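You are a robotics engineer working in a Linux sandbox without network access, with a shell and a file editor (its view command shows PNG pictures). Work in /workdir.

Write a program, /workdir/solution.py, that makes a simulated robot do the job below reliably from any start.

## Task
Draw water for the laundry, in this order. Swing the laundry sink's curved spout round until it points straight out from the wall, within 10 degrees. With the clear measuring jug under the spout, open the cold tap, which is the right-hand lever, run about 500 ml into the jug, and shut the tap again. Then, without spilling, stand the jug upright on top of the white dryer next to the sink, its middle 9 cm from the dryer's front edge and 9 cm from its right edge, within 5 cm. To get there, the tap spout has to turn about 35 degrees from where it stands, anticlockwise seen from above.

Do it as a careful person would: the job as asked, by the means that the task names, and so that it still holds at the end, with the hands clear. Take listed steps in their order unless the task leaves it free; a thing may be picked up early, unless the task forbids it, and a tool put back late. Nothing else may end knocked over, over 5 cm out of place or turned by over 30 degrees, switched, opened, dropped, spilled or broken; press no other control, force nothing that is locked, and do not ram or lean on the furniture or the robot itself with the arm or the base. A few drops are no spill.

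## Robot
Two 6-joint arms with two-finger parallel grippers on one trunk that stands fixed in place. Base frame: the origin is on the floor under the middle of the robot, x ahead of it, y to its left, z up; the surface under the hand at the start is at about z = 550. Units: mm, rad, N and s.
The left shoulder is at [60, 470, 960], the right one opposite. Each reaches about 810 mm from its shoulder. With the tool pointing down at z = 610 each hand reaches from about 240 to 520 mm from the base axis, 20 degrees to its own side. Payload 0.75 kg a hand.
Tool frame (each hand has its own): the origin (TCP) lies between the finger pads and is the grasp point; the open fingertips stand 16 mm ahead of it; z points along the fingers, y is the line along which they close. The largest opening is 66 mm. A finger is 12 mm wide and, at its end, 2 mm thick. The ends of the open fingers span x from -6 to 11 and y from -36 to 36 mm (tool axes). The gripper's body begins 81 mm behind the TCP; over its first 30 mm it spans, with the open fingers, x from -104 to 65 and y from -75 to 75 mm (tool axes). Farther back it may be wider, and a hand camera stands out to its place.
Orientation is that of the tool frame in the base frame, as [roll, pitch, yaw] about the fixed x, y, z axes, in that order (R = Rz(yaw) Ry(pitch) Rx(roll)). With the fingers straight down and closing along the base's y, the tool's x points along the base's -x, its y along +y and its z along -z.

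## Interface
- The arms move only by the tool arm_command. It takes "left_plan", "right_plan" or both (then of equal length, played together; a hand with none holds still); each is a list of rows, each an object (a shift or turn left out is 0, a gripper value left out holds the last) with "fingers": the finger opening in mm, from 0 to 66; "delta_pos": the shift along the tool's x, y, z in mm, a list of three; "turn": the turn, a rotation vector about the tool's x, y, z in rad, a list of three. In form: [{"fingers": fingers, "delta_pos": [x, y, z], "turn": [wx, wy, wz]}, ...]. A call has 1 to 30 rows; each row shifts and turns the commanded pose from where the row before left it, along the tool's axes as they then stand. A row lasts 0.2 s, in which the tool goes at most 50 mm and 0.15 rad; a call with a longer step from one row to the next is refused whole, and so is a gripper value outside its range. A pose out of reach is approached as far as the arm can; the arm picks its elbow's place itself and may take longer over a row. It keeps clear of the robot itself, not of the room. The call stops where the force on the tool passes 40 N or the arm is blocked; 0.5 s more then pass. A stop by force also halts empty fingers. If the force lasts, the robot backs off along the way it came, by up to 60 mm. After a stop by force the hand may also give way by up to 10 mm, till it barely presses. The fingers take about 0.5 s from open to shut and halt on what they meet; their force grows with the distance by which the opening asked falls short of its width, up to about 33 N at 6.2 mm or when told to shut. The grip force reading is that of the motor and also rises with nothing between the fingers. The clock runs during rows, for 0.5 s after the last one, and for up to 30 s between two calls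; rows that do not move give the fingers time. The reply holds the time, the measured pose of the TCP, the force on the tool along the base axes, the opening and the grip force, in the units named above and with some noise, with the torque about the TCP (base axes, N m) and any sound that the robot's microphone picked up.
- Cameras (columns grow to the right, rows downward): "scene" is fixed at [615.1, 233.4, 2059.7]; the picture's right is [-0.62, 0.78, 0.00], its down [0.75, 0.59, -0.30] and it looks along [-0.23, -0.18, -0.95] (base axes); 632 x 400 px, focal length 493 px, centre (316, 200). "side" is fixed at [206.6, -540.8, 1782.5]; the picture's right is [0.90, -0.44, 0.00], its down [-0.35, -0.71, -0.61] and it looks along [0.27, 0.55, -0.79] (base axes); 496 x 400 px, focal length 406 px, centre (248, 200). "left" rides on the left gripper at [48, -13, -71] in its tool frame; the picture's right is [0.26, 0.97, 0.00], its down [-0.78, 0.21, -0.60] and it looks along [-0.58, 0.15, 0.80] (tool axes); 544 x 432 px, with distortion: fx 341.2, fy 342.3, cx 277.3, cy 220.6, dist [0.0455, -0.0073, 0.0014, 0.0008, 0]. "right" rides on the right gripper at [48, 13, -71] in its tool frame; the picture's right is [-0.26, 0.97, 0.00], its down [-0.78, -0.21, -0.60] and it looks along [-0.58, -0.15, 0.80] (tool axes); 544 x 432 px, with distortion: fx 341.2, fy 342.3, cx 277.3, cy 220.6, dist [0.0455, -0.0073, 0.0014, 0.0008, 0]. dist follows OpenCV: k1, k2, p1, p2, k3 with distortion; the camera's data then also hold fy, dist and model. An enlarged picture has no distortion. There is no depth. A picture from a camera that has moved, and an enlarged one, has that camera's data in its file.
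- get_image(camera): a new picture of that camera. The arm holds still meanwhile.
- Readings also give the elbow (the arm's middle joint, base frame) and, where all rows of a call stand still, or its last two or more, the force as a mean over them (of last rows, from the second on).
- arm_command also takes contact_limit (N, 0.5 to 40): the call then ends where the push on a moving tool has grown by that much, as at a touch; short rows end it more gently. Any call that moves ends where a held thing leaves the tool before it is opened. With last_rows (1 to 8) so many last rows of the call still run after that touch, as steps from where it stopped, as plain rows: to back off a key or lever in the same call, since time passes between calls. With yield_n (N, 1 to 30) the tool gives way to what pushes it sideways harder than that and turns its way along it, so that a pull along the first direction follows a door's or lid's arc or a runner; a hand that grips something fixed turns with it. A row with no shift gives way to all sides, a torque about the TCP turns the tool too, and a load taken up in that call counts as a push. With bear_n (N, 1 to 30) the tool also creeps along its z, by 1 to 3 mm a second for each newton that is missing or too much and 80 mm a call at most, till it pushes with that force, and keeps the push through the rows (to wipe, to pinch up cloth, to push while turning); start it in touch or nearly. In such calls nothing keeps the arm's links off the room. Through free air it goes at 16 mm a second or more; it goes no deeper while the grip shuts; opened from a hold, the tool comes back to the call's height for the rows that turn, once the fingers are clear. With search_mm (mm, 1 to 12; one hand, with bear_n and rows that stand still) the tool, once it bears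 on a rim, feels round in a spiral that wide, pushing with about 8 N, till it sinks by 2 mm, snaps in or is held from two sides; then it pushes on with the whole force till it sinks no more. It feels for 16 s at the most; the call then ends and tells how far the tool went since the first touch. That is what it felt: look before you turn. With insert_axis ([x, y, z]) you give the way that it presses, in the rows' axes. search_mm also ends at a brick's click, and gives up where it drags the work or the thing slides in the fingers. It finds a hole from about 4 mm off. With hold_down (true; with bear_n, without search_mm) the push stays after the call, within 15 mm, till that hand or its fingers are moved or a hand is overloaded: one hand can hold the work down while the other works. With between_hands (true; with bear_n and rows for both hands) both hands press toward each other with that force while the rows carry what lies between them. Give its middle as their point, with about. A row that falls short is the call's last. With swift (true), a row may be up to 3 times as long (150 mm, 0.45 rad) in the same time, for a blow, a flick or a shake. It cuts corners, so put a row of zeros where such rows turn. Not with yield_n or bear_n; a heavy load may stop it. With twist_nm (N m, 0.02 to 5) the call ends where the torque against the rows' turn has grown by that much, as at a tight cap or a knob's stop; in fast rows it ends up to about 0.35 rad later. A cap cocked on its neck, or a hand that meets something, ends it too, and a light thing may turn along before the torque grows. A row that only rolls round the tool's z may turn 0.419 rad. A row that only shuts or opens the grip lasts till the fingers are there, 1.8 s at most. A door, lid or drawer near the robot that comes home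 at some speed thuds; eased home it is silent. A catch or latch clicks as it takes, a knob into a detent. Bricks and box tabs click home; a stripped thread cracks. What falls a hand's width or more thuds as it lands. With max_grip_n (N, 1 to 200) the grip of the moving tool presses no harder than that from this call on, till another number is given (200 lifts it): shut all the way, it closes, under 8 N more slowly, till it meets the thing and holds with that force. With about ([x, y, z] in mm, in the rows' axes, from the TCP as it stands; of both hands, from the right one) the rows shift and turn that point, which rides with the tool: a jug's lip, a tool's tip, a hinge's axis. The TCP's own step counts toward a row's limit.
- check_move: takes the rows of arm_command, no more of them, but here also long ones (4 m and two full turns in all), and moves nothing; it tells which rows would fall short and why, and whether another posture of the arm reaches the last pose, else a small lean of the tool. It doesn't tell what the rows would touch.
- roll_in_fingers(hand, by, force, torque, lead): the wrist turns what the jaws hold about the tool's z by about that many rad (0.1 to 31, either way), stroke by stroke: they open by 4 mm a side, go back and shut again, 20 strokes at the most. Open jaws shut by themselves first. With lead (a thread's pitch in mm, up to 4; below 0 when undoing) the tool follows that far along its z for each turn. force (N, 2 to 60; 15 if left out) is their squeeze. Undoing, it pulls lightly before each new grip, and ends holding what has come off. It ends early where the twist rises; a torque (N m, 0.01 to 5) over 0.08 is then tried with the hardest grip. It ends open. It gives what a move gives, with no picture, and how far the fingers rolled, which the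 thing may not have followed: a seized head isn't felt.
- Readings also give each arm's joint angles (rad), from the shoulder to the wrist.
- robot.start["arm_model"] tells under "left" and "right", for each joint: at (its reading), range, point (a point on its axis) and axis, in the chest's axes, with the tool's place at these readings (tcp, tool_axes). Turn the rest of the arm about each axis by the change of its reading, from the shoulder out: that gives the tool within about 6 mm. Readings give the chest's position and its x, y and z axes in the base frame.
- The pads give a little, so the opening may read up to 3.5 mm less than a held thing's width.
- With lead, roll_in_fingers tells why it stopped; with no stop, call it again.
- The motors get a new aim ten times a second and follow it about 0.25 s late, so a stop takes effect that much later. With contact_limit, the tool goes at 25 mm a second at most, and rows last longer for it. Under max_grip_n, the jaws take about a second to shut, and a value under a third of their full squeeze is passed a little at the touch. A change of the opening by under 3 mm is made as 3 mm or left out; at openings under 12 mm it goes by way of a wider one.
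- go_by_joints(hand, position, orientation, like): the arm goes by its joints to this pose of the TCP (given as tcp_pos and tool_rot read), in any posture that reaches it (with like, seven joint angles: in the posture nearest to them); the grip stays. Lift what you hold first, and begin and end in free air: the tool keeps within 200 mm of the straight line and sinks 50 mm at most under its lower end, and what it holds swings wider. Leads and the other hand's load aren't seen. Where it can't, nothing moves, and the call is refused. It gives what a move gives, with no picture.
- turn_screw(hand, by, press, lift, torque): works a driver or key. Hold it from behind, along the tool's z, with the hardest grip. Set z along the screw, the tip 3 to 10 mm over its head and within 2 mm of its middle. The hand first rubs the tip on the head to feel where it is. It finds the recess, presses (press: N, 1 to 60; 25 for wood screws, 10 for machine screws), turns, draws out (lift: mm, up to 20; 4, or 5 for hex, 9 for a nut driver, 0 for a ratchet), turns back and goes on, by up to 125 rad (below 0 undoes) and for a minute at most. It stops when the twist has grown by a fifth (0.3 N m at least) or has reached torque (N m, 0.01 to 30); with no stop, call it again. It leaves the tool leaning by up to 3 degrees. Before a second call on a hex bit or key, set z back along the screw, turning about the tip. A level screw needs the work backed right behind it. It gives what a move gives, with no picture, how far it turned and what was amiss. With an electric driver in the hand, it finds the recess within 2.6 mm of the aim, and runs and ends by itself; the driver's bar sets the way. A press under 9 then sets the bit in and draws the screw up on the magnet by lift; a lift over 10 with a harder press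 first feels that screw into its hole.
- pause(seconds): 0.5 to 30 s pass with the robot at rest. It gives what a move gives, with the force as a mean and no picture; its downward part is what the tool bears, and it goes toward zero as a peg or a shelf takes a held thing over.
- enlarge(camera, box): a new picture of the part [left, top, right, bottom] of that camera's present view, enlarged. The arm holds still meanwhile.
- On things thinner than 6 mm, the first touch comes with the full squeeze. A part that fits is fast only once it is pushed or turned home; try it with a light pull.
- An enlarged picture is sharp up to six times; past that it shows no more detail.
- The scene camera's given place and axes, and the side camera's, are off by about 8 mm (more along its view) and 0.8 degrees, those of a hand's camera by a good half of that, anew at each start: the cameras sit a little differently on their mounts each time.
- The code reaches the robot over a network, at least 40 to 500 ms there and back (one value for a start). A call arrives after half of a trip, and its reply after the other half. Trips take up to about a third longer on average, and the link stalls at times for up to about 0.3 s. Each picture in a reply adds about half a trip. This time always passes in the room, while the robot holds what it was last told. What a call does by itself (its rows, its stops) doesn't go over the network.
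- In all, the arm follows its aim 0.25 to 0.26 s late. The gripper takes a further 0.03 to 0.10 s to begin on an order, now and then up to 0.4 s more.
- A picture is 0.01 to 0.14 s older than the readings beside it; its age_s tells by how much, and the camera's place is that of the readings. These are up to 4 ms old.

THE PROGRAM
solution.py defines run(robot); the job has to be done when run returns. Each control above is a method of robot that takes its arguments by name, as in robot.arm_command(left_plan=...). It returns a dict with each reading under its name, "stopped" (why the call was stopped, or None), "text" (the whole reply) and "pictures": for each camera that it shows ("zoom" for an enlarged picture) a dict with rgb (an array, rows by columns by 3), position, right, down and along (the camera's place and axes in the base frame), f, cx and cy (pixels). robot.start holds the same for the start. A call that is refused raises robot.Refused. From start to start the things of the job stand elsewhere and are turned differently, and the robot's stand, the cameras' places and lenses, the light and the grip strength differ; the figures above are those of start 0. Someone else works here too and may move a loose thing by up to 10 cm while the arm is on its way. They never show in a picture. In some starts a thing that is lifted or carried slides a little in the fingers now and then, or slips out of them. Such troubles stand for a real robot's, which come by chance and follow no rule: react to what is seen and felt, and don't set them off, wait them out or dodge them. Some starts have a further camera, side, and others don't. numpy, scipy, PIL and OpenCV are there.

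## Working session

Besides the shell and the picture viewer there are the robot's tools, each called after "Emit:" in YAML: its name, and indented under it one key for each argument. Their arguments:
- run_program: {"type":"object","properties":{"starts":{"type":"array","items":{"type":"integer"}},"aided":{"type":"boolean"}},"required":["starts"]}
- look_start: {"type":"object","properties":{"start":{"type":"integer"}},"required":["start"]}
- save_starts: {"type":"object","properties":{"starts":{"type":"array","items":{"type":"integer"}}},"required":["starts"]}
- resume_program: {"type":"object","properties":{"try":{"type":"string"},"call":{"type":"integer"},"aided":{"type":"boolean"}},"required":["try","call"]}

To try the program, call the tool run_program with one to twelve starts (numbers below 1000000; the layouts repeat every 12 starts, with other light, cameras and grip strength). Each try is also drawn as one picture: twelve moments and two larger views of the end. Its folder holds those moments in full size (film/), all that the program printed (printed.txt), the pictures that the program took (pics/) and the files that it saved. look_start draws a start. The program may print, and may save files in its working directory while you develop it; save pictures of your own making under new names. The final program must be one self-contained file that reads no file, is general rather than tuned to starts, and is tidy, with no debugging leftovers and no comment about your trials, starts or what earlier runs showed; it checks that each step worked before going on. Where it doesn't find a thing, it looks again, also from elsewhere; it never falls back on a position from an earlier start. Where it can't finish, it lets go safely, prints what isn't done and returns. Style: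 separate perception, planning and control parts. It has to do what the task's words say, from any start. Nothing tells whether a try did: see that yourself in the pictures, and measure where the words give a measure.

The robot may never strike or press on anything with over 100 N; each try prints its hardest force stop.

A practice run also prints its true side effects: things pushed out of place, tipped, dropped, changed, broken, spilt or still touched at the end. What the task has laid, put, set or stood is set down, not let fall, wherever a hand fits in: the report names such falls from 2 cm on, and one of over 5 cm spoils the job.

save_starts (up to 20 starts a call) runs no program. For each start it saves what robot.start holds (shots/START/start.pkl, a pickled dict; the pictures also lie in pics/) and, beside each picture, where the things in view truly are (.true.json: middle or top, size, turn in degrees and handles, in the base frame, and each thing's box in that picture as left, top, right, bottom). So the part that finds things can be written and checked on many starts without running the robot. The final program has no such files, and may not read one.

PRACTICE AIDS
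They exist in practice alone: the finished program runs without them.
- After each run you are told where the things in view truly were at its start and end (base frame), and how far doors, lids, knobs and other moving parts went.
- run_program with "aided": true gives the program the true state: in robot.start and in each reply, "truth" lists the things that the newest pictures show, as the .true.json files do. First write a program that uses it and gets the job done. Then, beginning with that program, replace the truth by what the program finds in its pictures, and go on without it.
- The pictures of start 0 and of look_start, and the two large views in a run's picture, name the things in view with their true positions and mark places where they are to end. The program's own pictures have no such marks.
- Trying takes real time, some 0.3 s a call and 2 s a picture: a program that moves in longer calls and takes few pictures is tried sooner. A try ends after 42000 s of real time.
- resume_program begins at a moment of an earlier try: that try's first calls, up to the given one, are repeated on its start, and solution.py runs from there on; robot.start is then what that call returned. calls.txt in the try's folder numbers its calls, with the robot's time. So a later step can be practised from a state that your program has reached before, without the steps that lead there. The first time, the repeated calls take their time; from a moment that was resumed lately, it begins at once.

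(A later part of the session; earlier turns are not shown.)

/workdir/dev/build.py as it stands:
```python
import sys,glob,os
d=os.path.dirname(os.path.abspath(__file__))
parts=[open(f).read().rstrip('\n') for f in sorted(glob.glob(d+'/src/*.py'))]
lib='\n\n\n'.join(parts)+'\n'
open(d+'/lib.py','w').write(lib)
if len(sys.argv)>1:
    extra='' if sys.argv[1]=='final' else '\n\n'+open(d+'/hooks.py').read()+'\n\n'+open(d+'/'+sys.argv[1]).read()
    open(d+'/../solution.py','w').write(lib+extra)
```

```bash
cd /workdir; cat dev/data.py dev/t16.py dev/t15.py dev/mont.py; cat dev/x_hold2.py; ls runs runs/013
```

```text
import sys,pickle,glob,json,os
sys.path.insert(0,'/workdir/dev')
from lib import *
from PIL import Image
from mont import mont
np.set_printoptions(precision=1,suppress=True,linewidth=200)
def load(path):
    p=json.load(open(path.replace('.png','.json')));p['rgb']=np.array(Image.open(path).convert('RGB'));return p
def readlog(run):
    out=[]
    with open(run+'/log.pkl','rb') as f:
        while True:
            try: out.append(pickle.load(f))
            except EOFError: return out
def shots(run):
    "(tag, camera, picture, last readings, truth) for each picture of a run"
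    log=readlog(run);files=sorted(f for f in glob.glob(run+'/pics/*.png') if not os.path.basename(f).startswith('000'));last=log[0][4];T={};i=0;out=[]
    for n,tag,name,k,r in log:
        for t in r.get('truth',[]): T[t['name']]=t
        if 'clock' in r and 'right_joint angles' in r: last=r
        if name in('get_image','enlarge'):
            out.append(dict(tag=tag,cam=k['camera'],zoom=name=='enlarge',file=files[i],read=last,truth=dict(T),n=n));i+=1
    return log[0][4],out
def draw(v,outlines,scale=1,im=None,col=(255,0,0)):
    if im is None: im=cv2.resize(v.rgb,None,fx=scale,fy=scale,interpolation=cv2.INTER_CUBIC)
    for o in outlines:
        P=o.points if hasattr(o,'points') else np.array(o,float)
        if not len(P): continue
        for u in (v.project(P)+.5)*scale-.5:
            if np.abs(u).max()<5000: cv2.circle(im,tuple((u*16).astype(int).tolist()),int(14*max(1,scale*.7)),col,-1,cv2.LINE_AA,4)
    return im
def tjug(T):
    t=T['measuring jug']; y=radians(t['yaw']); return Frame(t['centre'][0]-13.5*np.cos(y),t['centre'][1]-13.5*np.sin(y),y)
def tsink(T): return Frame(797,T['tap spout']['pivot'][1])
class Dummy:
    def __init__(s,st): s.start=st
def replay(run,true_sink=False,verbose=False):
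    "calibrated views of a logged run"
    st,S=shots(run);r=Dummy(st);A={h:Arm(r,h) for h in('left','right')};E={h:Eye(r,A[h]) for h in A};T=tsink(S[-1]['truth'])
    sink=Sink(*T.vector()) if true_sink else find_sink(load(run+'/pics/000_scene.png'))[0]
    for h in A: E[h].find_fingers(load(run+f'/pics/000_{h}.png'))
    for s in S:
        h=s['cam']
        if h not in A: continue
        A[h]._note(s['read']);p=load(s['file'])
        if s['zoom']: s['view']=E[h].take_zoom(p)
        else:
            before=A[h].pose()[0];s['view']=E[h].take(p,sink.landmarks);s['jump']=A[h].pose()[0]-before
            if verbose: print(s['tag'],'match %.2f'%s['view'].match,'jump',s['jump'],'res',E[h].residue[:3],np.degrees(E[h].residue[3:]))
        s['pose']=A[h].pose()
    return sink,S,E
def states(run):
    out=[]
    with open(f'/workdir/runs/{run}/states.pkl','rb') as f:
        while True:
            try: n,s=pickle.load(f); out.append((n,pickle.loads(s)))
            except EOFError: return out
import sys; sys.path.insert(0,'/workdir/dev')
from data import *
import time
def hold_of(tilt,height,gap=0.,side=0.,roll=0.,yaw=0.):
    tips=np.array([Jug.radius(height)+gap,side,height])
    return backed_off((tips,from_rotvec([roll,0,yaw])@tool_axes(np.pi,tilt)),16)
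RING=Outline.path([[58.5,11*np.cos(a),132+4.3*np.sin(a)] for a in np.linspace(0,2*np.pi,25)],2.5)
def held_outline(eye,tool,seat,level):
    position,axes=hold_of(*seat)
    axes=tool[1]@axes.T; origin=tool[0]-axes@position; e=(eye-origin)@axes
    body=Jug.body(e,Jug.LIP); body=body.only(body.points[:,2]>8)+RING+tube([[95,0,118],[93,0,40]],e,5,11.3,4.5)
    return body.placed(origin,axes)+Outline.path(arc(*(origin+level*axes[:,2]),Jug.radius(level)-Jug.WALL),4)
def hide_fingers(view,tool,w):
    for side in(1,-1):
        P=np.array([[x,side*(w/2+y),z] for x,y,z in((-3,-1,17),(10,-1,17),(-3,3,17),(10,3,17),(-26,2,-55),(24,2,-55),(-26,42,-55),(24,42,-55))])
        px=cv2.convexHull(np.round(view.project(P@tool[1].T+tool[0])).astype(np.int32))
        view.free=cv2.fillPoly(view.free.copy(),[px],0)
    view._edges={}
def find_seat(view,tool,level):
    seats=grid(radians(np.arange(35,86,2.0)),np.arange(74,132,2.0),[-2.0,1.0],[0.],[0.],[0.])
    def score(seat,blur):
        o=held_outline(view.position,tool,seat,level); return view.score(o,blur)
    sc=np.array([score(s,3.0) for s in seats])
    def model(seat,guess):
        return [(view,held_outline(view.position,tool,seat,level).only(view.shows(held_outline(view.position,tool,guess,level).points)))]
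    out=[]
    for k in range(3):
        best=seats[sc.argmax()]; sc[(np.abs(seats[:,0]-best[0])<radians(5))&(np.abs(seats[:,1]-best[1])<7)]=-9
        seat,_,match=refine(model,best,best,np.diag([radians(3),3,2,2,radians(1.5),radians(2)])**2,(9,7,5,4,3,2))
        out.append((score(seat,0.),match,seat,best))
    return sorted(out,key=lambda o:-o[0])
if __name__=='__main__':
  ims=[]
  for run,first,level in (('013_start8',132,72.5),('014_start8',121,72.5),('014_start1',152,77),('014_start10',130,79)):
    sink,S,E=replay('/workdir/runs/'+run,true_sink=True)
    for s in S:
        if s['cam']=='right' and not s['zoom'] and s['n']>first and s['read']['right_gripper_width']<30:
            t0=time.time();v=s['view'];hide_fingers(v,s['pose'],s['read']['right_gripper_width']);out=find_seat(v,s['pose'],level);sc,match,seat,best=out[0]
            print(run,s['n'],'true',s['truth']['measuring jug']['tilt'],'tilt %.1f'%np.degrees(seat[0]),seat[1:4],np.degrees(seat[4:]),'score %.2f match %.2f'%(sc,match),[(round(float(o[0]),2),round(np.degrees(o[2][0])),round(o[2][1])) for o in out[1:]],'%.1fs'%(time.time()-t0))
            im=draw(v,[held_outline(v.position,s['pose'],seat,level)]); im[v.free<.5,2]=120; ims.append(im)
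  mont(ims,'m.png',4,0.7)
import sys; sys.path.insert(0,'/workdir/dev')
from data import *
run=sys.argv[1]
sink,S,E=replay(run,true_sink=True)
for s in S:
    if s['cam']=='right' and not s['zoom'] and s['n']>int(sys.argv[2]):
        t=s['truth']['measuring jug'];p,R=s['pose']
        c=np.array(t['centre']);h=np.array(t['handles'][0])
        print(s['tag'],s['n'],'tcp',p,'tooltilt %.1f'%np.degrees(np.arccos(-R[2,2])),'y.z %.1f'%np.degrees(R[2,1]),'centre',(c-p)@R,'handle',(h-p)@R,'tilt',t['tilt'],'w',s['read']['right_gripper_width'],s['read']['right_finger_force'])
import sys
from PIL import Image,ImageDraw
def mont(files,out,cols=3,scale=1.0,labels=None):
    ims=[Image.open(f).convert('RGB') if isinstance(f,str) else Image.fromarray(f) for f in files]
    ims=[i.resize((int(i.width*scale),int(i.height*scale)),Image.LANCZOS) for i in ims]
    w=max(i.width for i in ims);h=max(i.height for i in ims)
    rows=(len(ims)+cols-1)//cols
    M=Image.new('RGB',(w*cols,h*rows))
    for k,i in enumerate(ims):
        M.paste(i,((k%cols)*w,(k//cols)*h))
        l=labels[k] if labels else (files[k] if isinstance(files[k],str) else str(k))
        ImageDraw.Draw(M).text(((k%cols)*w+3,(k//cols)*h+3),str(l)[-45:],fill=(255,0,0))
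    M.save(out)
if __name__=='__main__':
    mont(sys.argv[4:],sys.argv[1],int(sys.argv[2]),float(sys.argv[3]))
def run(robot):
    r,J=noted(robot); restore(J,'014_start8',121)
    arm=J.arm
    J.eye.look()
    jug=J.jug
    arm.weight = J.JUG_WEIGHT + J.volume * 0.00981
    arm.weight_at = (np.array([0, 0, 45]) - handle_hold()[0]) @ handle_hold()[1]
    arm.through([raised(held(jug, handle_hold()), 4 * i) for i in range(1, 10)]); J.note('lifted')
    low = jug.origin + 40 * UP
    inner = radial_pose(arm.shoulder, jug.origin, 445, 0, 0)[0]
    high = Sink.RIM + 60
    P=carry_poses(arm.shoulder,[low, inner + 720 * UP, inner + high * UP],12)+carry_poses(arm.shoulder,[inner + high * UP, np.r_[J.spot[:2], high+20]],12)
    P=P+P[::-1]+P
    last=None
    for i in range(0,len(P),5):
        arm.through(P[i:i+5]); s=in_hand(r,arm); rel=float(s.split()[3])
        if last is None or abs(rel-last)>1.5: J.note('carried',i); last=rel
        if r.truth['measuring jug']['tilt']>24: break
    J.note('carried','end',i)
runs:
002_start2
003_start2
004_start8
005_start8
006_start15
006_start6
007_start8
008_start8
009_start8
010_start1
010_start22
010_start8
011_start1
011_start10
011_start8
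012_start12
012_start15
012_start20
012_start21
012_start22
012_start30
013_start8
014_start1
014_start10
014_start8
015_start10
016_start10
017_start10
018_start10
019_start8
020_start8ls: cannot access 'runs/013': No such file or directory
```

```bash
cd /workdir; ls runs/013_start8 runs/013_start8/film; cat runs/013_start8/notes.txt; cat runs/013_start8/printed.txt | head -30
```

```text
runs/013_start8:
calls.txt
film
film.png
log.pkl
notes.txt
pics
printed.txt
solution.py

runs/013_start8/film:
00_0s.png
01_12s.png
02_29s.png
03_41s.png
04_55s.png
05_72s.png
06_83s.png
07_100s.png
08_112s.png
09_126s.png
10_152s.png
11_161s.png
  0.0 #0 survey | e=[0. 0. 0.] F=[ 0. -1.  0.] w=65.9 q=[37, -5, 67, 0, 118, 37]
  2.9 #2 dryer [-552.3  379.6  850. ] 0.62 [90. 90.  0.]
  6.2 #4 swing_spout | e=[ 1.3  2.1 -4.7] F=[14.  7. 10.] w=65.9 q=[23, 0, 78, -1, 108, 2]
  8.4 #6 spout -37.50 0.70
 14.7 #9 lead [-37.5  39. ] | e=[  2.6   0.9 -10.7] F=[-5. -3.  1.] w=19.1 q=[36, 31, 62, -48, 35, 56]
 18.2 #10 lead [ 1.5 -1.7] | e=[  3.3  -0.9 -11.7] F=[26. 11. -2.] w=19.9 q=[25, 12, 92, -50, 20, 56]
 19.3 #11 lead [-0.2 -1.5] | e=[  3.6  -6.  -12.4] F=[ -6. -10.   0.] w=19.9 q=[25, 12, 92, -51, 21, 58]
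 20.1 #12 lead [-1.7 -0.2] | e=[  3.   -6.9 -12.1] F=[-10. -11.  -0.] w=19.9 q=[26, 12, 91, -52, 22, 59]
 25.0 #16 spout 1.50 0.65
 27.4 #17 set_jug_under_spout | e=[ 1.3  0.5 -3.7] F=[-14.  -5. -12.] w=65.5 q=[23, 0, 78, -1, 108, 2]
 27.4 #19 left 0.71
 27.4 #21 left 0.59
 27.4 #25 jug [-164.9    0.5] yaw -180 0.42 true [-168.5    0. ] yaw -180 tilt 0
 27.4 #29 jug [-164.7    0.5] yaw -180 0.53 true [-168.5    0. ] yaw -180 tilt 0
 37.1 #30 pinch [ 44.1  37.  132.5] [-0.1 -0.  -1. ] 4
 38.8 #33 jug [-144.9   13.9] yaw 162 0.10 true [-163.5   66.3] yaw 177 tilt 0
 42.5 #39 jug [-160.5   67.7] yaw 177 0.43 true [-163.5   66.3] yaw 177 tilt 0
 42.5 #43 jug [-160.3   67.4] yaw 177 0.52 true [-163.5   66.3] yaw 177 tilt 0
 42.5 #43 pinch [  5.   57.4 132.5] [-0.3 -0.  -0.9] 7
 47.9 #46 jug [-160.8   67.3] yaw 177 0.54 true [-163.5   66.3] yaw 177 tilt 0
 55.0 #50 shifted | e=[-5.3 -0.3 -9.3] F=[ 20.   5. -16.] w=3.1 q=[13, 56, 75, 8, 30, -7]
 56.4 #51 down | e=[-1.5 -0.6 -1.5] F=[-17.  -3.   8.] w=3.1 q=[13, 58, 74, 8, 28, -7]
 61.5 #58 jug [-190.7  -11. ] yaw -156 0.47 true [-194.6  -12.7] yaw -157 tilt 0
 61.5 #62 jug [-191.   -11.1] yaw -156 0.52 true [-194.6  -12.7] yaw -157 tilt 0
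 61.5 #62 fill_jug | e=[-1.7 -1.1 -7.1] F=[13.  5. -6.] w=65.9 q=[24, 17, 109, -1, 55, 3]
 69.0 #66 jug [-191.2  -10.8] yaw -157 0.58 true [-194.6  -12.7] yaw -157 tilt 0
 69.0 #67 lever -1.75 0.91 true 0.0
 76.2 #72 gripped | e=[-0.5  3.6 -2.9] F=[ 1. -0. -1.] w=10.9 q=[6, 52, 54, -76, -19, 74]
 76.2 #72 lead [ 0.  36.3] | e=[-0.5  3.6 -2.9] F=[ 1. -0. -1.] w=10.9 q=[6, 52, 54, -76, -19, 74]
 78.1 #73 lead [29.  4.] | e=[0. 0. 0.] F=[-24.  -4.   0.] w=10.9 q=[6, 44, 70, -55, -22, 46]
 78.9 #74 lead [33.   3.8] | e=[1.5 4.5 0.1] F=[26.  8. -1.] w=11.3 q=[6, 44, 71, -53, -23, 47]
 80.0 #75 lead [31.  2.] | e=[0. 0. 0.] F=[-2.  1.  0.] w=11.7 q=[6, 44, 72, -50, -24, 43]
 80.0 #76 water 88.24 true 37.9
 81.0 #78 water 121.32 true 37.9
 82.0 #80 water 153.04 true 37.9
 83.0 #82 water 165.06 true 37.9
 84.0 #84 water 217.15 true 37.9
 85.0 #86 water 245.19 true 37.9
 86.0 #88 water 265.22 true 37.9
 87.0 #90 water 301.28 true 37.9
 88.0 #92 water 333.33 true 37.8
 89.1 #94 water 345.35 true 37.8
 90.1 #96 water 377.55 true 37.8
 91.1 #98 water 403.06 true 37.8
 92.1 #100 water 475.34 true 37.8
 93.1 #101 lead [ 31.  -32.8] | e=[ 0.6 -0.2 -0.5] F=[-1.  0. -0.] w=11.3 q=[6, 44, 72, -50, -24, 43]
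 94.7 #102 lead [-1.8  1.9] | e=[-1.7  5.8  2.3] F=[-30.  -4.   7.] w=9.4 q=[6, 52, 53, -78, -19, 78]
 95.5 #103 lead [0.1 1.5] | e=[0.3 5.7 3.3] F=[26.  6. -7.] w=9.0 q=[6, 52, 53, -76, -19, 76]
 96.4 #104 closed | e=[0.3 5.5 2.2] F=[26.  8. -7.] w=9.0 q=[6, 52, 54, -74, -19, 73]
 99.9 #107 lever 3.00 0.93 true 4.9
 99.9 #108 water 505.32 true 4.9
104.5 #110 take_jug | e=[-1.5  0.2 -6.6] F=[-4. -1. -2.] w=65.9 q=[10, -3, 108, -1, 56, 3]
105.7 #115 jug [-190.7  -11.1] yaw -156 0.42 true [-194.6  -12.7] yaw -157 tilt 0
105.7 #119 jug [-191.1  -11.3] yaw -156 0.48 true [-194.6  -12.7] yaw -157 tilt 0
111.9 #124 jug [-191.4  -10.2] yaw -157 0.39 true [-194.6  -12.7] yaw -157 tilt 0
121.4 #130 before grip | e=[0.9 2.3 3.2] F=[-10.  -3.   9.] w=65.9 q=[18, 57, 106, -10, -28, 6]
123.2 #132 handle jug [593.0, -286.0, 622.0] tilt 0 | e=[0.6 2.  1.4] F=[-8. -4.  9.] w=14.0 q=[18, 57, 106, -10, -28, 6]
123.2 #133 carry_jug | e=[0.6 2.  1.4] F=[-8. -4.  9.] w=14.0 q=[18, 57, 106, -10, -28, 6]
125.6 #134 lifted jug [594.0, -284.0, 646.0] tilt 0 | e=[1.1 3.8 1.5] F=[ 11.   2. -26.] w=14.0 q=[18, 53, 109, -10, -28, 6]
135.1 #138 carried jug [469.0, -329.0, 987.0] tilt 9 | e=[ 2.6  0.9 11.1] F=[  4.   3. -19.] w=14.4 q=[20, -20, 130, -1, 23, 2]
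135.9 #139 settled jug [464.0, -330.0, 977.0] tilt 11 | e=[-0.9  0.5  1.5] F=[-1.  0.  0.] w=14.4 q=[20, -19, 130, -2, 24, 4]
146.9 #142 carried jug [320.0, 163.0, 948.0] tilt 35 | e=[0.4 0.2 4.1] F=[ -9. -27. -12.] w=14.8 q=[68, 34, 60, -2, 41, 3]
146.9 #142 settled jug [320.0, 163.0, 948.0] tilt 35 | e=[0.4 0.2 4.1] F=[ -9. -27. -12.] w=14.8 q=[68, 34, 60, -2, 41, 3]
146.9 #143 stand_jug | e=[0.4 0.2 4.1] F=[ -9. -27. -12.] w=14.8 q=[68, 34, 60, -2, 41, 3]
149.6 #144 lower 30 [ 0.3  5.3 66.7] | e=[ 0.2  5.3 36.7] F=[ 4. 10. 18.] w=14.8 q=[68, 34, 64, -2, 34, 3]
151.8 #145 rest [-2.8 -0.3 70.8] jug [316.0, 163.0, 945.0] tilt 35 | e=[-2.9 -0.2  8.1] F=[ -8. -22.  -6.] w=14.8 q=[68, 34, 60, -1, 41, 3]
153.8 #147 released [-2.6  0.2 71.1] | e=[-2.7  0.3  8.4] F=[4. 8. 3.] w=65.9 q=[68, 34, 60, -1, 41, 3]
158.2 #151 jug [-491.3  414. ] yaw -136 0.41 true [-494.8  409.4] yaw -122 tilt 0
STOP 73 lead stopped in row 6 (right hand): the force on the tool passed its limit at 40 N (the readings are from after the stop); the commanded pose is now the measured one
STOP 75 lead stopped in row 1 (right hand): the force on the tool passed its limit at 40 N (the readings are from after the stop); the commanded pose is now the measured one
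```

```bash
cd /workdir; cat dev/t17.py dev/t18.py; cat runs/014_start1/notes.txt | tail -40; cat runs/020_start8/notes.txt
```

```text
from t16 import *
ims=[]
sink,S,E=replay('/workdir/runs/013_start8',true_sink=True)
for s in S:
    if s['cam']=='right' and not s['zoom'] and s['n'] in(131,135,140,146):
        v=s['view'];seat={131:(45,82,1),135:(45,82,1),140:(56,84,0),146:(80,92,0)}[s['n']];seat=(radians(seat[0]),*seat[1:])
        position,axes=hold_of(*seat);axes=s['pose'][1]@axes.T; origin=s['pose'][0]-axes@position
        H=tube(Jug.HANDLE,(v.position-origin)@axes,3,12,4.5).placed(origin,axes)
        print('camera in jug',(v.position-origin)@axes)
        ims.append(draw(v,[held_outline(v.position,s['pose'],seat,69.5),H]))
        e=v.edges();ims.append(np.uint8(np.dstack([np.hypot(e[...,2],e[...,3])*255]*3)))
        c=np.log(smooth(v.rgb.astype(np.float32),1.2)+4);ims.append(np.uint8(np.dstack([np.clip((c[...,1]-c[...,0]+.05)*1200,0,255)]*3)))
mont(ims,'/workdir/dev/m.png',3,0.8)
from t16 import *
for run,n in (('013_start8',131),('014_start8',120),('014_start1',151),('014_start10',129)):
    sink,S,E=replay('/workdir/runs/'+run,true_sink=True)
    s=[s for s in S if s['n']==n][0]; v=s['view']; t=tjug(s['truth']); 
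    def O(p,eye):
        J=Jug(p[0],p[1],p[2],551+p[3]); e=J.to_local(eye)
        body=Jug.body(e,12); body=body.only(body.points[:,2]>8)
        h=tube([[p[4],0,118],[p[4]+p[5],0,40]],e,4,p[6],p[7])
        a=np.linspace(0,2*np.pi,25); ring=Outline.path(np.column_stack([np.full(25,58.5),p[9]*np.cos(a),p[8]+p[10]*np.sin(a)]),1.5)
        w=Outline.path(arc(0,0,p[11],Jug.radius(p[11])-2.5),6)
        return (body+h+ring+w).placed(J.origin,J.axes)
    p0=np.array([*t.origin[:2],t.yaw,0,95,-2,11,4.5,134,11,4.5,69.5])
    p,_,m=refine(lambda p,g:[(v,O(p,v.position).only(v.shows(O(g,v.position).points)))],p0,p0,np.diag([2,2,.02,2,.5,.5,2,.3,3,2,2,2])**2,(12,9,7,5,4,3,2))
    print(run,(p-p0)[:4],p[4:].round(2).tolist(),round(m,2))
im=draw(v,[O(p,v.position)],2); Image.fromarray(im).save('m.png')
110.8 #110 water 337.34 true 35.4
111.8 #112 water 369.39 true 35.4
112.8 #114 water 381.80 true 35.4
113.9 #116 water 411.56 true 35.4
114.9 #118 water 449.83 true 35.4
115.9 #120 water 483.84 true 35.4
116.9 #121 lead [ 28.1 -29.9] true 35.4 | e=[0.1 0.1 0.6] F=[ 6.  3. -0.] w=11.3 q=[9, 47, 65, -55, -20, 48]
118.5 #122 lead [-1.7  2.3] true 3.1 | e=[-0.8  2.6  4.2] F=[-26.  -4.   9.] w=9.2 q=[8, 57, 44, -89, -17, 90]
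119.3 #123 lead [0.6 1.4] true 3.8 | e=[1.  2.5 3.9] F=[ 24.   4. -10.] w=9.0 q=[8, 56, 45, -85, -17, 87]
120.2 #124 closed true 5.2 | e=[1.  3.6 3.9] F=[ 25.   6. -10.] w=9.0 q=[8, 56, 46, -83, -17, 84]
123.2 #127 lever 3.50 0.97 true 5.3
123.2 #128 water 527.48 true 5.3
128.2 #130 take_jug | e=[-1.   0.1 -5.5] F=[-4.  0. -1.] w=66.0 q=[13, -3, 108, 2, 57, 0]
129.4 #135 jug [-193.4   -5.7] yaw -160 0.43 true [-197.3   -6.4] yaw -160 tilt 0
129.4 #139 jug [-193.5   -5.3] yaw -160 0.53 true [-197.3   -6.4] yaw -160 tilt 0
135.5 #144 jug [-193.3   -5. ] yaw -159 0.49 true [-197.3   -6.4] yaw -160 tilt 0
144.8 #150 before grip | e=[-0.3 -0.4  1.8] F=[-12.  -6.   9.] w=66.0 q=[25, 58, 101, 12, -23, -6]
146.4 #152 handle tilt 0 rel -39.7 h=[ 39.9  10.8 -19.6] foot 550.0 tool 44.7 | e=[-0.5 -0.4 -0.1] F=[-9. -2.  8.] w=14.0 q=[25, 58, 101, 12, -23, -6]
148.8 #154 lifted tilt 1 rel -39.2 h=[ 40.6  10.7 -19.8] foot 574.0 tool 45.9 | e=[1.8 0.6 1.1] F=[ 11.   5. -26.] w=14.0 q=[25, 54, 103, 12, -22, -6]
150.2 #155 carried tilt 1 rel -39.6 h=[ 38.2  10.4 -18.6] foot 609.0 tool 46.1 | e=[2.2 3.  0.9] F=[ 13.   6. -24.] w=14.0 q=[24, 47, 113, 3, -24, -1]
151.7 #156 carried tilt 1 rel -39.4 h=[ 38.1  11.  -19.2] foot 642.0 tool 46.4 | e=[2.6 1.6 2.4] F=[ 12.   5. -23.] w=14.0 q=[23, 38, 123, 2, -26, 0]
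153.1 #157 carried tilt 2 rel -39.7 h=[ 39.3  10.3 -19. ] foot 673.0 tool 46.8 | e=[4.8 2.4 3.4] F=[ 12.   5. -23.] w=14.0 q=[23, 30, 132, 2, -27, 0]
154.5 #158 carried tilt 1 rel -39.9 h=[ 38.5   9.1 -18.7] foot 706.0 tool 46.5 | e=[5.6 2.9 4.6] F=[ 10.   3. -25.] w=14.0 q=[24, 20, 140, 3, -25, -1]
155.9 #159 carried tilt 2 rel -39.7 h=[ 38.9   8.6 -19. ] foot 746.0 tool 46.8 | e=[5.5 4.7 6.2] F=[  0.   1. -23.] w=14.0 q=[24, 9, 144, 2, -19, 0]
157.3 #160 carried tilt 2 rel -39.9 h=[ 38.2   8.1 -18.9] foot 793.0 tool 47.2 | e=[4.7 2.9 5.4] F=[ -0.   2. -23.] w=14.0 q=[23, -1, 143, 1, -8, 1]
158.8 #161 carried tilt 2 rel -39.4 h=[ 38.6  10.1 -19.4] foot 842.0 tool 47.1 | e=[2.2 2.1 7.8] F=[  3.   1. -22.] w=14.0 q=[23, -10, 140, 2, 5, 0]
160.4 #162 carried tilt 2 rel -39.5 h=[ 38.1   9.4 -18.4] foot 890.0 tool 46.9 | e=[0.9 2.6 8.5] F=[  2.   3. -21.] w=14.0 q=[23, -17, 135, 4, 16, -2]
161.8 #163 carried tilt 2 rel -40.1 h=[ 38.7   8.8 -18.6] foot 927.0 tool 47.0 | e=[1.1 3.3 9.3] F=[  5.   0. -19.] w=14.0 q=[24, -20, 130, 2, 24, 0]
163.3 #164 carried tilt 2 rel -39.2 h=[ 37.5  10.4 -18.9] foot 932.0 tool 47.3 | e=[ 0.2  3.5 13.1] F=[-12.  -7. -14.] w=14.0 q=[28, -19, 128, 3, 25, -1]
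164.7 #165 carried tilt 2 rel -39.3 h=[ 36.8  12.6 -18.2] foot 931.0 tool 47.1 | e=[-2.2  2.7 10.1] F=[-12. -10.  -9.] w=14.0 q=[34, -16, 126, 2, 25, 0]
166.1 #166 carried tilt 2 rel -39.9 h=[ 36.5  13.6 -17.7] foot 934.0 tool 47.3 | e=[-2.2  4.4 11.6] F=[-11. -11. -13.] w=14.0 q=[39, -13, 122, 2, 25, 1]
167.5 #167 carried tilt 2 rel -39.9 h=[ 36.6  14.9 -17.5] foot 935.0 tool 47.3 | e=[-2.6  4.  11.1] F=[-10. -12. -10.] w=14.0 q=[44, -8, 118, 2, 25, 0]
168.9 #168 carried tilt 2 rel -39.1 h=[ 36.   15.5 -17. ] foot 940.0 tool 47.4 | e=[-4.   3.8 14.3] F=[-10. -14. -13.] w=14.0 q=[49, -4, 112, 3, 26, -1]
170.5 #169 carried tilt 2 rel -39.9 h=[ 36.2  16.8 -15.3] foot 941.0 tool 47.3 | e=[-3.9  5.8 13.8] F=[ -9. -14. -11.] w=14.0 q=[53, 1, 105, 2, 28, 0]
171.9 #170 carried tilt 2 rel -39.0 h=[ 35.4  18.6 -15.6] foot 944.0 tool 47.5 | e=[-2.5  4.4 15.3] F=[-11. -16. -13.] w=14.0 q=[56, 7, 98, 3, 30, -1]
173.3 #171 carried tilt 3 rel -39.5 h=[ 35.2  18.3 -14.8] foot 945.0 tool 47.7 | e=[-4.8  4.  15.1] F=[-11. -18. -12.] w=14.0 q=[59, 13, 90, 3, 32, -1]
174.8 #172 carried tilt 2 rel -39.8 h=[ 34.8  19.4 -14.1] foot 948.0 tool 47.4 | e=[-5.6  3.6 16.4] F=[-12. -21. -14.] w=14.0 q=[62, 19, 79, 3, 36, -1]
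176.2 #173 carried tilt 2 rel -39.7 h=[ 34.8  21.3 -12.9] foot 951.0 tool 47.4 | e=[-4.3  3.  18.4] F=[-11. -25. -14.] w=14.0 q=[65, 27, 66, 3, 41, -1]
177.6 #174 carried tilt 2 rel -39.7 h=[ 34.9  20.7 -13.1] foot 953.0 tool 47.5 | e=[-5.4  3.1 18.6] F=[-14. -32. -17.] w=14.0 q=[67, 37, 49, 3, 48, -1]
179.0 #175 carried tilt 1 rel -40.1 h=[ 34.4  23.2 -12.3] foot 931.0 tool 44.9 | e=[0. 0. 0.] F=[ 9. 20.  0.] w=14.0 q=[68, 47, 33, 3, 56, -1]
118.8 #123 lifted tilt 5 rel -33.1 h=[27.7  0.6 21.9] foot 551.0 tool 46.2 | e=[2.5 1.6 1.8] F=[  9.   3. -25.] w=16.4 q=[19, 51, 109, -4, -26, 4]
120.4 #124 carried 0 tilt 5 rel -33.6 h=[28.6  1.5 21.6] foot 590.0 tool 46.4 | e=[3.8 2.1 3.9] F=[ 12.   4. -22.] w=16.4 q=[20, 42, 119, -1, -28, 3]
140.3 #136 carried 60 tilt 9 rel -27.9 h=[ 28.7 -11.5  19.5] foot 898.0 tool 47.7 | e=[ 1.6  2.3 13.4] F=[-10. -15. -12.] w=16.8 q=[56, 4, 102, -2, 27, 3]
143.6 #138 carried 70 tilt 12 rel -24.9 h=[ 30.7 -16.   18.1] foot 896.0 tool 47.7 | e=[ 0.2  2.1 15.7] F=[-10. -20. -10.] w=16.8 q=[64, 19, 80, -1, 34, 2]
154.3 #145 carried 105 tilt 11 rel -26.5 h=[28.4 -8.  19.9] foot 887.0 tool 48.3 | e=[ 3.6  7.  11.2] F=[12. 15. -6.] w=16.4 q=[48, -5, 114, 0, 23, 2]
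179.0 #161 carried 185 tilt 14 rel -22.9 h=[27.   6.4 16.3] foot 860.0 tool 47.5 | e=[ 10.6   7.4 116.6] F=[  4.   1. -18.] w=16.4 q=[20, -17, 130, 0, 20, 3]
187.2 #166 carried 210 tilt 17 rel -20.0 h=[26.5 -2.6 15.9] foot 986.0 tool 48.2 | e=[  4.9   7.2 125.4] F=[-10.  -9. -17.] w=16.4 q=[39, -16, 104, -1, 44, 4]
198.7 #173 carried end 245 tilt 23 rel -19.0 h=[ 28.1 -17.3  13.6] foot 896.0 tool 42.0 | e=[0. 0. 0.] F=[ -9. -21. -14.] w=16.0 q=[67, 35, 47, -2, 56, 3]
```

View /workdir/runs/013_start8/film.png

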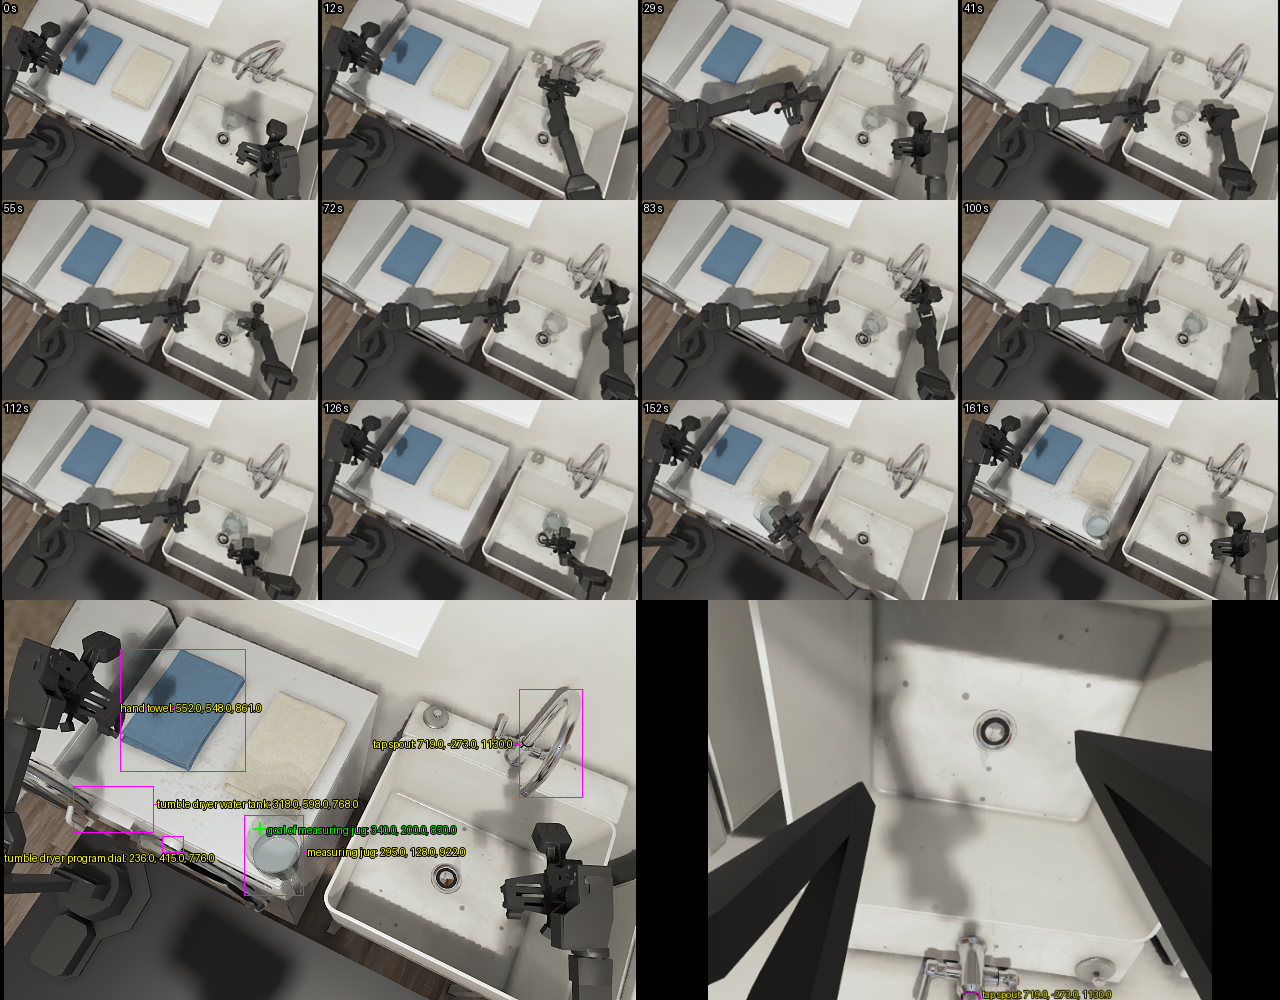

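```bash
cd /workdir/dev; python3 build.py; python3 t17.py
```

```text
camera in jug [153.  -13.1 105.1]
camera in jug [152.9 -13.  105.6]
camera in jug [155.  -13.2  88.1]
camera in jug [148.9 -12.8  55.5]
```

View /workdir/dev/m.png

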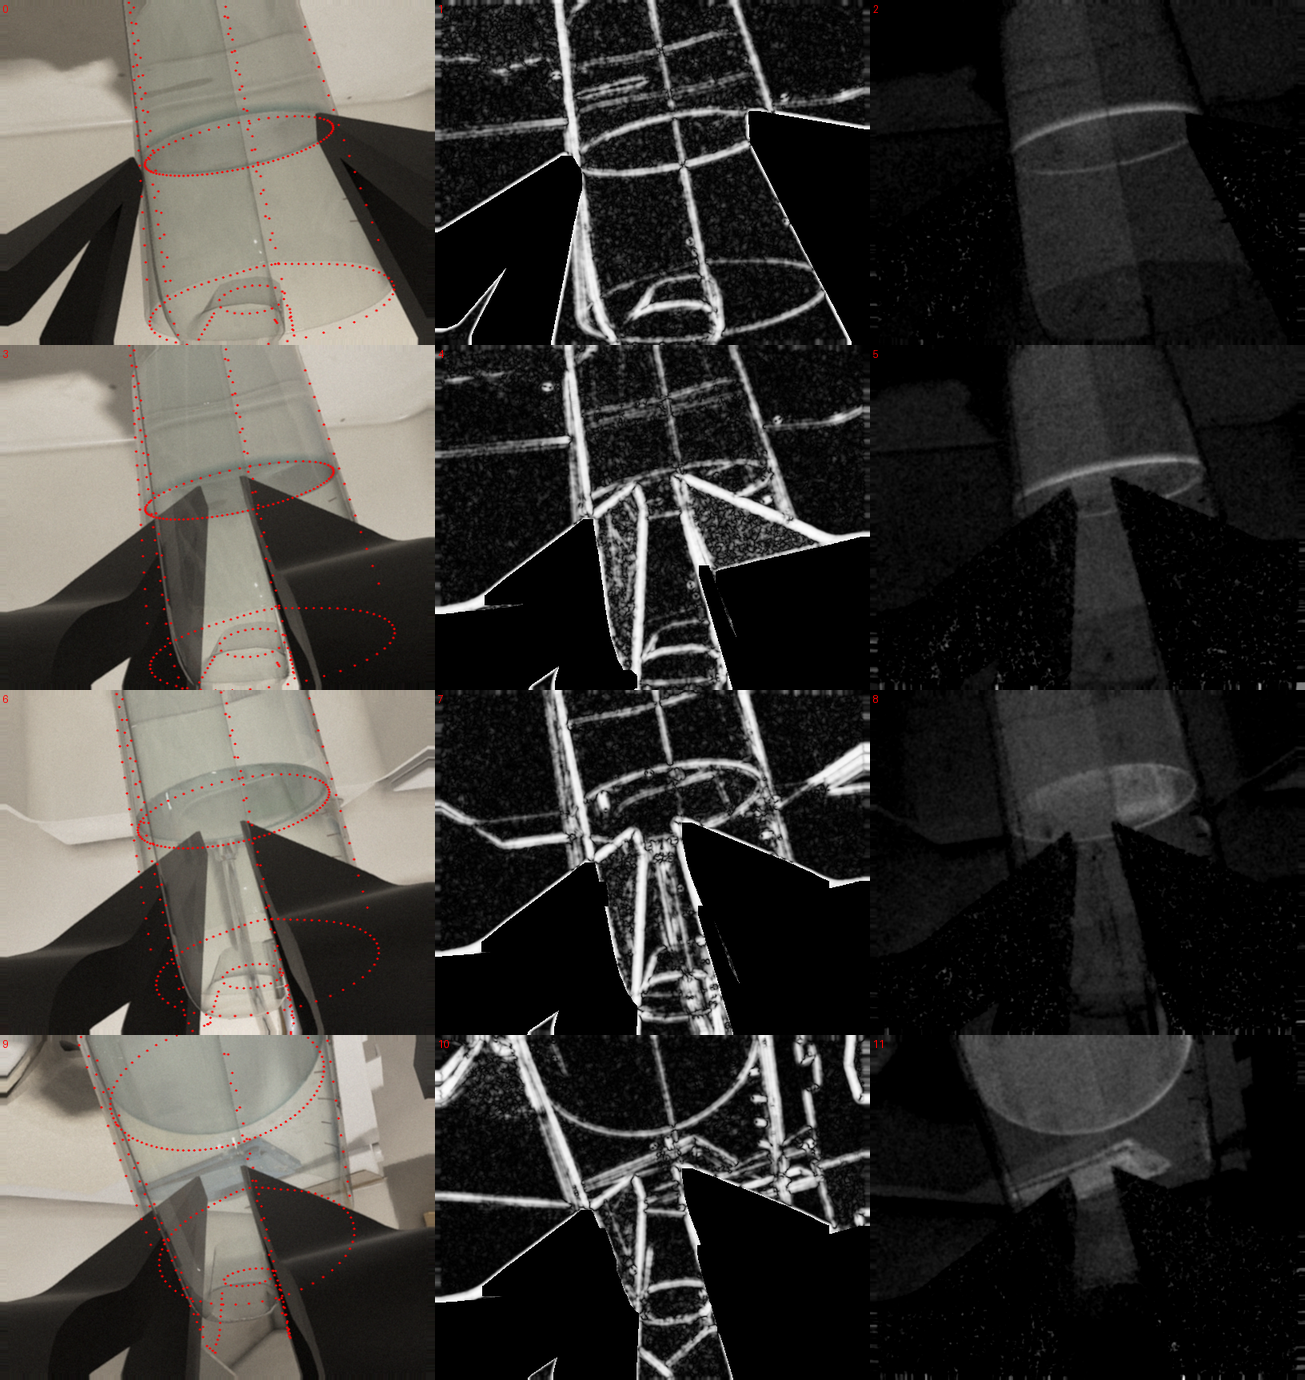

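```bash
cd /workdir; for r in 014_start8 014_start10 015_start10 016_start10 017_start10 018_start10 019_start8; do echo == $r; ls runs/$r/pics | grep -c png; grep -E "lifted|carried|handle|lean|rest" runs/$r/notes.txt | cut -c1-110 | awk 'NR<=3 || NR%6==0' | head -8; done; cat dev/x_hold.py | head -30
```

```text
== 014_start8
61
116.2 #121 handle tilt 0 rel -39.7 h=[12.2  1.3  8.9] foot 550.0 tool 44.6 | e=[-0.5  1.   0.6] F=[-10.  -4.  
118.6 #123 lifted tilt 1 rel -39.6 h=[13.2  1.8  9.4] foot 574.0 tool 46.1 | e=[2.6 0.5 1.7] F=[ 10.   4. -26.
120.0 #124 carried tilt 1 rel -39.7 h=[11.9  1.   9.5] foot 611.0 tool 46.0 | e=[2.7 1.6 1.9] F=[ 12.   5. -22
124.3 #127 carried tilt 2 rel -39.4 h=[14.2  2.2  8.8] foot 715.0 tool 47.0 | e=[4.6 2.  7.1] F=[  9.   4. -24
132.8 #133 carried tilt 2 rel -39.7 h=[13.1  1.9 10.4] foot 931.0 tool 47.4 | e=[ 1.6  0.8 12.6] F=[-12.  -8. 
141.4 #139 carried tilt 2 rel -39.3 h=[ 15.1 -12.9  11.9] foot 942.0 tool 47.8 | e=[ 0.2  1.  15.7] F=[ -9. -1
== 014_start10
71
122.1 #130 handle tilt 0 rel -39.0 h=[28.   2.2 -3.5] foot 550.0 tool 45.4 | e=[2.6 0.5 3.2] F=[-7. -2. 10.] w
124.5 #132 lifted tilt 2 rel -36.5 h=[28.   1.5 -3.2] foot 569.0 tool 46.5 | e=[2.7 4.  3.8] F=[ 11.   3. -25.
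126.1 #133 carried tilt 17 rel -20.9 h=[53.3  3.  11. ] foot 543.0 tool 47.3 | e=[7.5 2.6 8. ] F=[ 12.   3. -2
130.3 #136 carried tilt 17 rel -20.7 h=[51.8  2.7 10.5] foot 650.0 tool 47.5 | e=[6.6 2.3 8.9] F=[ 10.   5. -2
138.8 #142 carried tilt 17 rel -20.3 h=[50.8  1.5  8.7] foot 861.0 tool 48.0 | e=[ 1.9  3.1 14. ] F=[-13.  -4.
147.5 #148 carried tilt 17 rel -20.0 h=[48.6 -2.1  8.6] foot 876.0 tool 48.2 | e=[-1.1  2.5 16.5] F=[ -8. -15.
== 015_start10
1
123.7 #132 lifted tilt 1 rel -38.6 h=[28.4  1.9 -3.5] foot 553.0 tool 45.0 | e=[-2.1  0.8 -2.7] F=[  8.   1. -
125.1 #133 lifted tilt 2 rel -37.0 h=[28.2  1.7 -3. ] foot 569.0 tool 46.6 | e=[3.8 2.7 4.1] F=[ 11.   2. -26.
126.7 #134 carried tilt 21 rel -15.5 h=[52.8  3.4  3.4] foot 541.0 tool 47.9 | e=[ 9.3  2.5 11.7] F=[ 11.   2.
== 016_start10
1
123.7 #132 lifted tilt 1 rel -38.6 h=[28.4  1.9 -3.5] foot 553.0 tool 45.0 | e=[-2.1  0.8 -2.7] F=[  8.   1. -
125.1 #133 lifted tilt 1 rel -38.6 h=[27.5  2.1 -2.6] foot 574.0 tool 46.4 | e=[3.3 3.1 3.8] F=[ 12.   2. -25.
125.9 #134 lifted wait tilt 1 rel -39.3 h=[27.6  2.3 -3. ] foot 574.0 tool 46.4 | e=[2.7 3.1 3.6] F=[ 11.   1.
132.0 #139 lifted 25 32.10 tilt 1 rel -39.1 h=[28.7  2.6 -3.1] foot 575.0 tool 46.6 | e=[3.5 3.1 5.4] F=[  7. 
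== 017_start10
2
123.5 #132 lifted tilt 1 rel -39.1 h=[27.8  1.9 -3.4] foot 549.0 tool 44.5 | e=[-5.5 -0.3 -6.2] F=[ 10.   0. -
124.8 #133 lifted tilt 0 rel -38.7 h=[27.9  2.5 -2.7] foot 574.0 tool 46.3 | e=[2.8 2.9 4. ] F=[ 12.   2. -23.
126.0 #134 lifted tilt 1 rel -39.2 h=[28.5  1.4 -3.2] foot 586.0 tool 46.6 | e=[4.  4.1 4.1] F=[ 10.   2. -25.
129.7 #137 lifted tilt 1 rel -39.1 h=[27.6  1.7 -2.2] foot 624.0 tool 46.6 | e=[3.9 4.3 6.3] F=[ 12.   2. -24.
136.2 #143 lifted wait tilt 1 rel -39.1 h=[28.   0.9 -2.7] foot 673.0 tool 46.6 | e=[2.2 5.2 6.2] F=[ 10.   1.
== 018_start10
1
123.5 #132 lifted tilt 1 rel -39.1 h=[28.   3.1 -3.2] foot 550.0 tool 44.5 | e=[-5.  -0.3 -6. ] F=[  9.   1. -
124.7 #133 lifted tilt 7 rel -30.8 h=[39.   0.8  5.6] foot 546.0 tool 47.1 | e=[ 6.2  5.1 11.1] F=[  9.   2. -
126.0 #134 lifted tilt 6 rel -32.5 h=[45.   2.2 11. ] foot 549.0 tool 46.7 | e=[4.1 4.  5. ] F=[ 10.   2. -25.
128.8 #137 lifted 0 tilt 6 rel -32.4 h=[43.9  1.7 10.7] foot 564.0 tool 46.9 | e=[4.4 3.8 7. ] F=[-8. -1. -4.]
== 019_start8
1
118.8 #123 lifted tilt 1 rel -39.7 h=[12.9  0.3  9.4] foot 586.0 tool 46.1 | e=[2.2 1.4 1.5] F=[  8.   4. -25.
120.4 #124 carried 0 tilt 1 rel -39.4 h=[13.3  0.8  8.5] foot 625.0 tool 46.3 | e=[3.5 2.4 3.7] F=[ 12.   4. -
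149.9 #143 carried 95 tilt 3 rel -49.9 h=[ 12.3 -17.5   9.6] foot 853.0 tool 38.0 | e=[0. 0. 0.] F=[ -8. -17. 
176.1 #159 carried 175 tilt 9 rel -46.2 h=[14.1  3.  13.3] foot 692.0 tool 47.3 | e=[ 7.1 13.5  4.7] F=[ 10.  
def run(robot):
    r,J=noted(robot)
    for step in (J.survey,J.swing_spout,J.set_jug_under_spout,J.fill_jug,J.take_jug):
        J.note(step.__name__); step()
    arm,jug=J.arm,J.jug
    arm.weight = J.JUG_WEIGHT + J.volume * 0.00981
    arm.weight_at = (np.array([0, 0, 45]) - handle_hold()[0]) @ handle_hold()[1]
    arm.through([raised(held(jug, handle_hold()), 3 * i) for i in range(1, 9)])
    J.note('lifted')
    low = jug.origin + 35 * UP
    inner = radial_pose(arm.shoulder, jug.origin, 445, 0, 0)[0]
    high = Sink.RIM + 60
    P=carry_poses(arm.shoulder,[low, inner + 720 * UP, inner + high * UP],12)+carry_poses(arm.shoulder,[inner + high * UP, np.r_[J.spot[:2], high+20]],12)
    for i in range(0,len(P),4):
        arm.through(P[i:i+4]); J.note('carried')
        if r.truth['measuring jug']['tilt']>24: break
```

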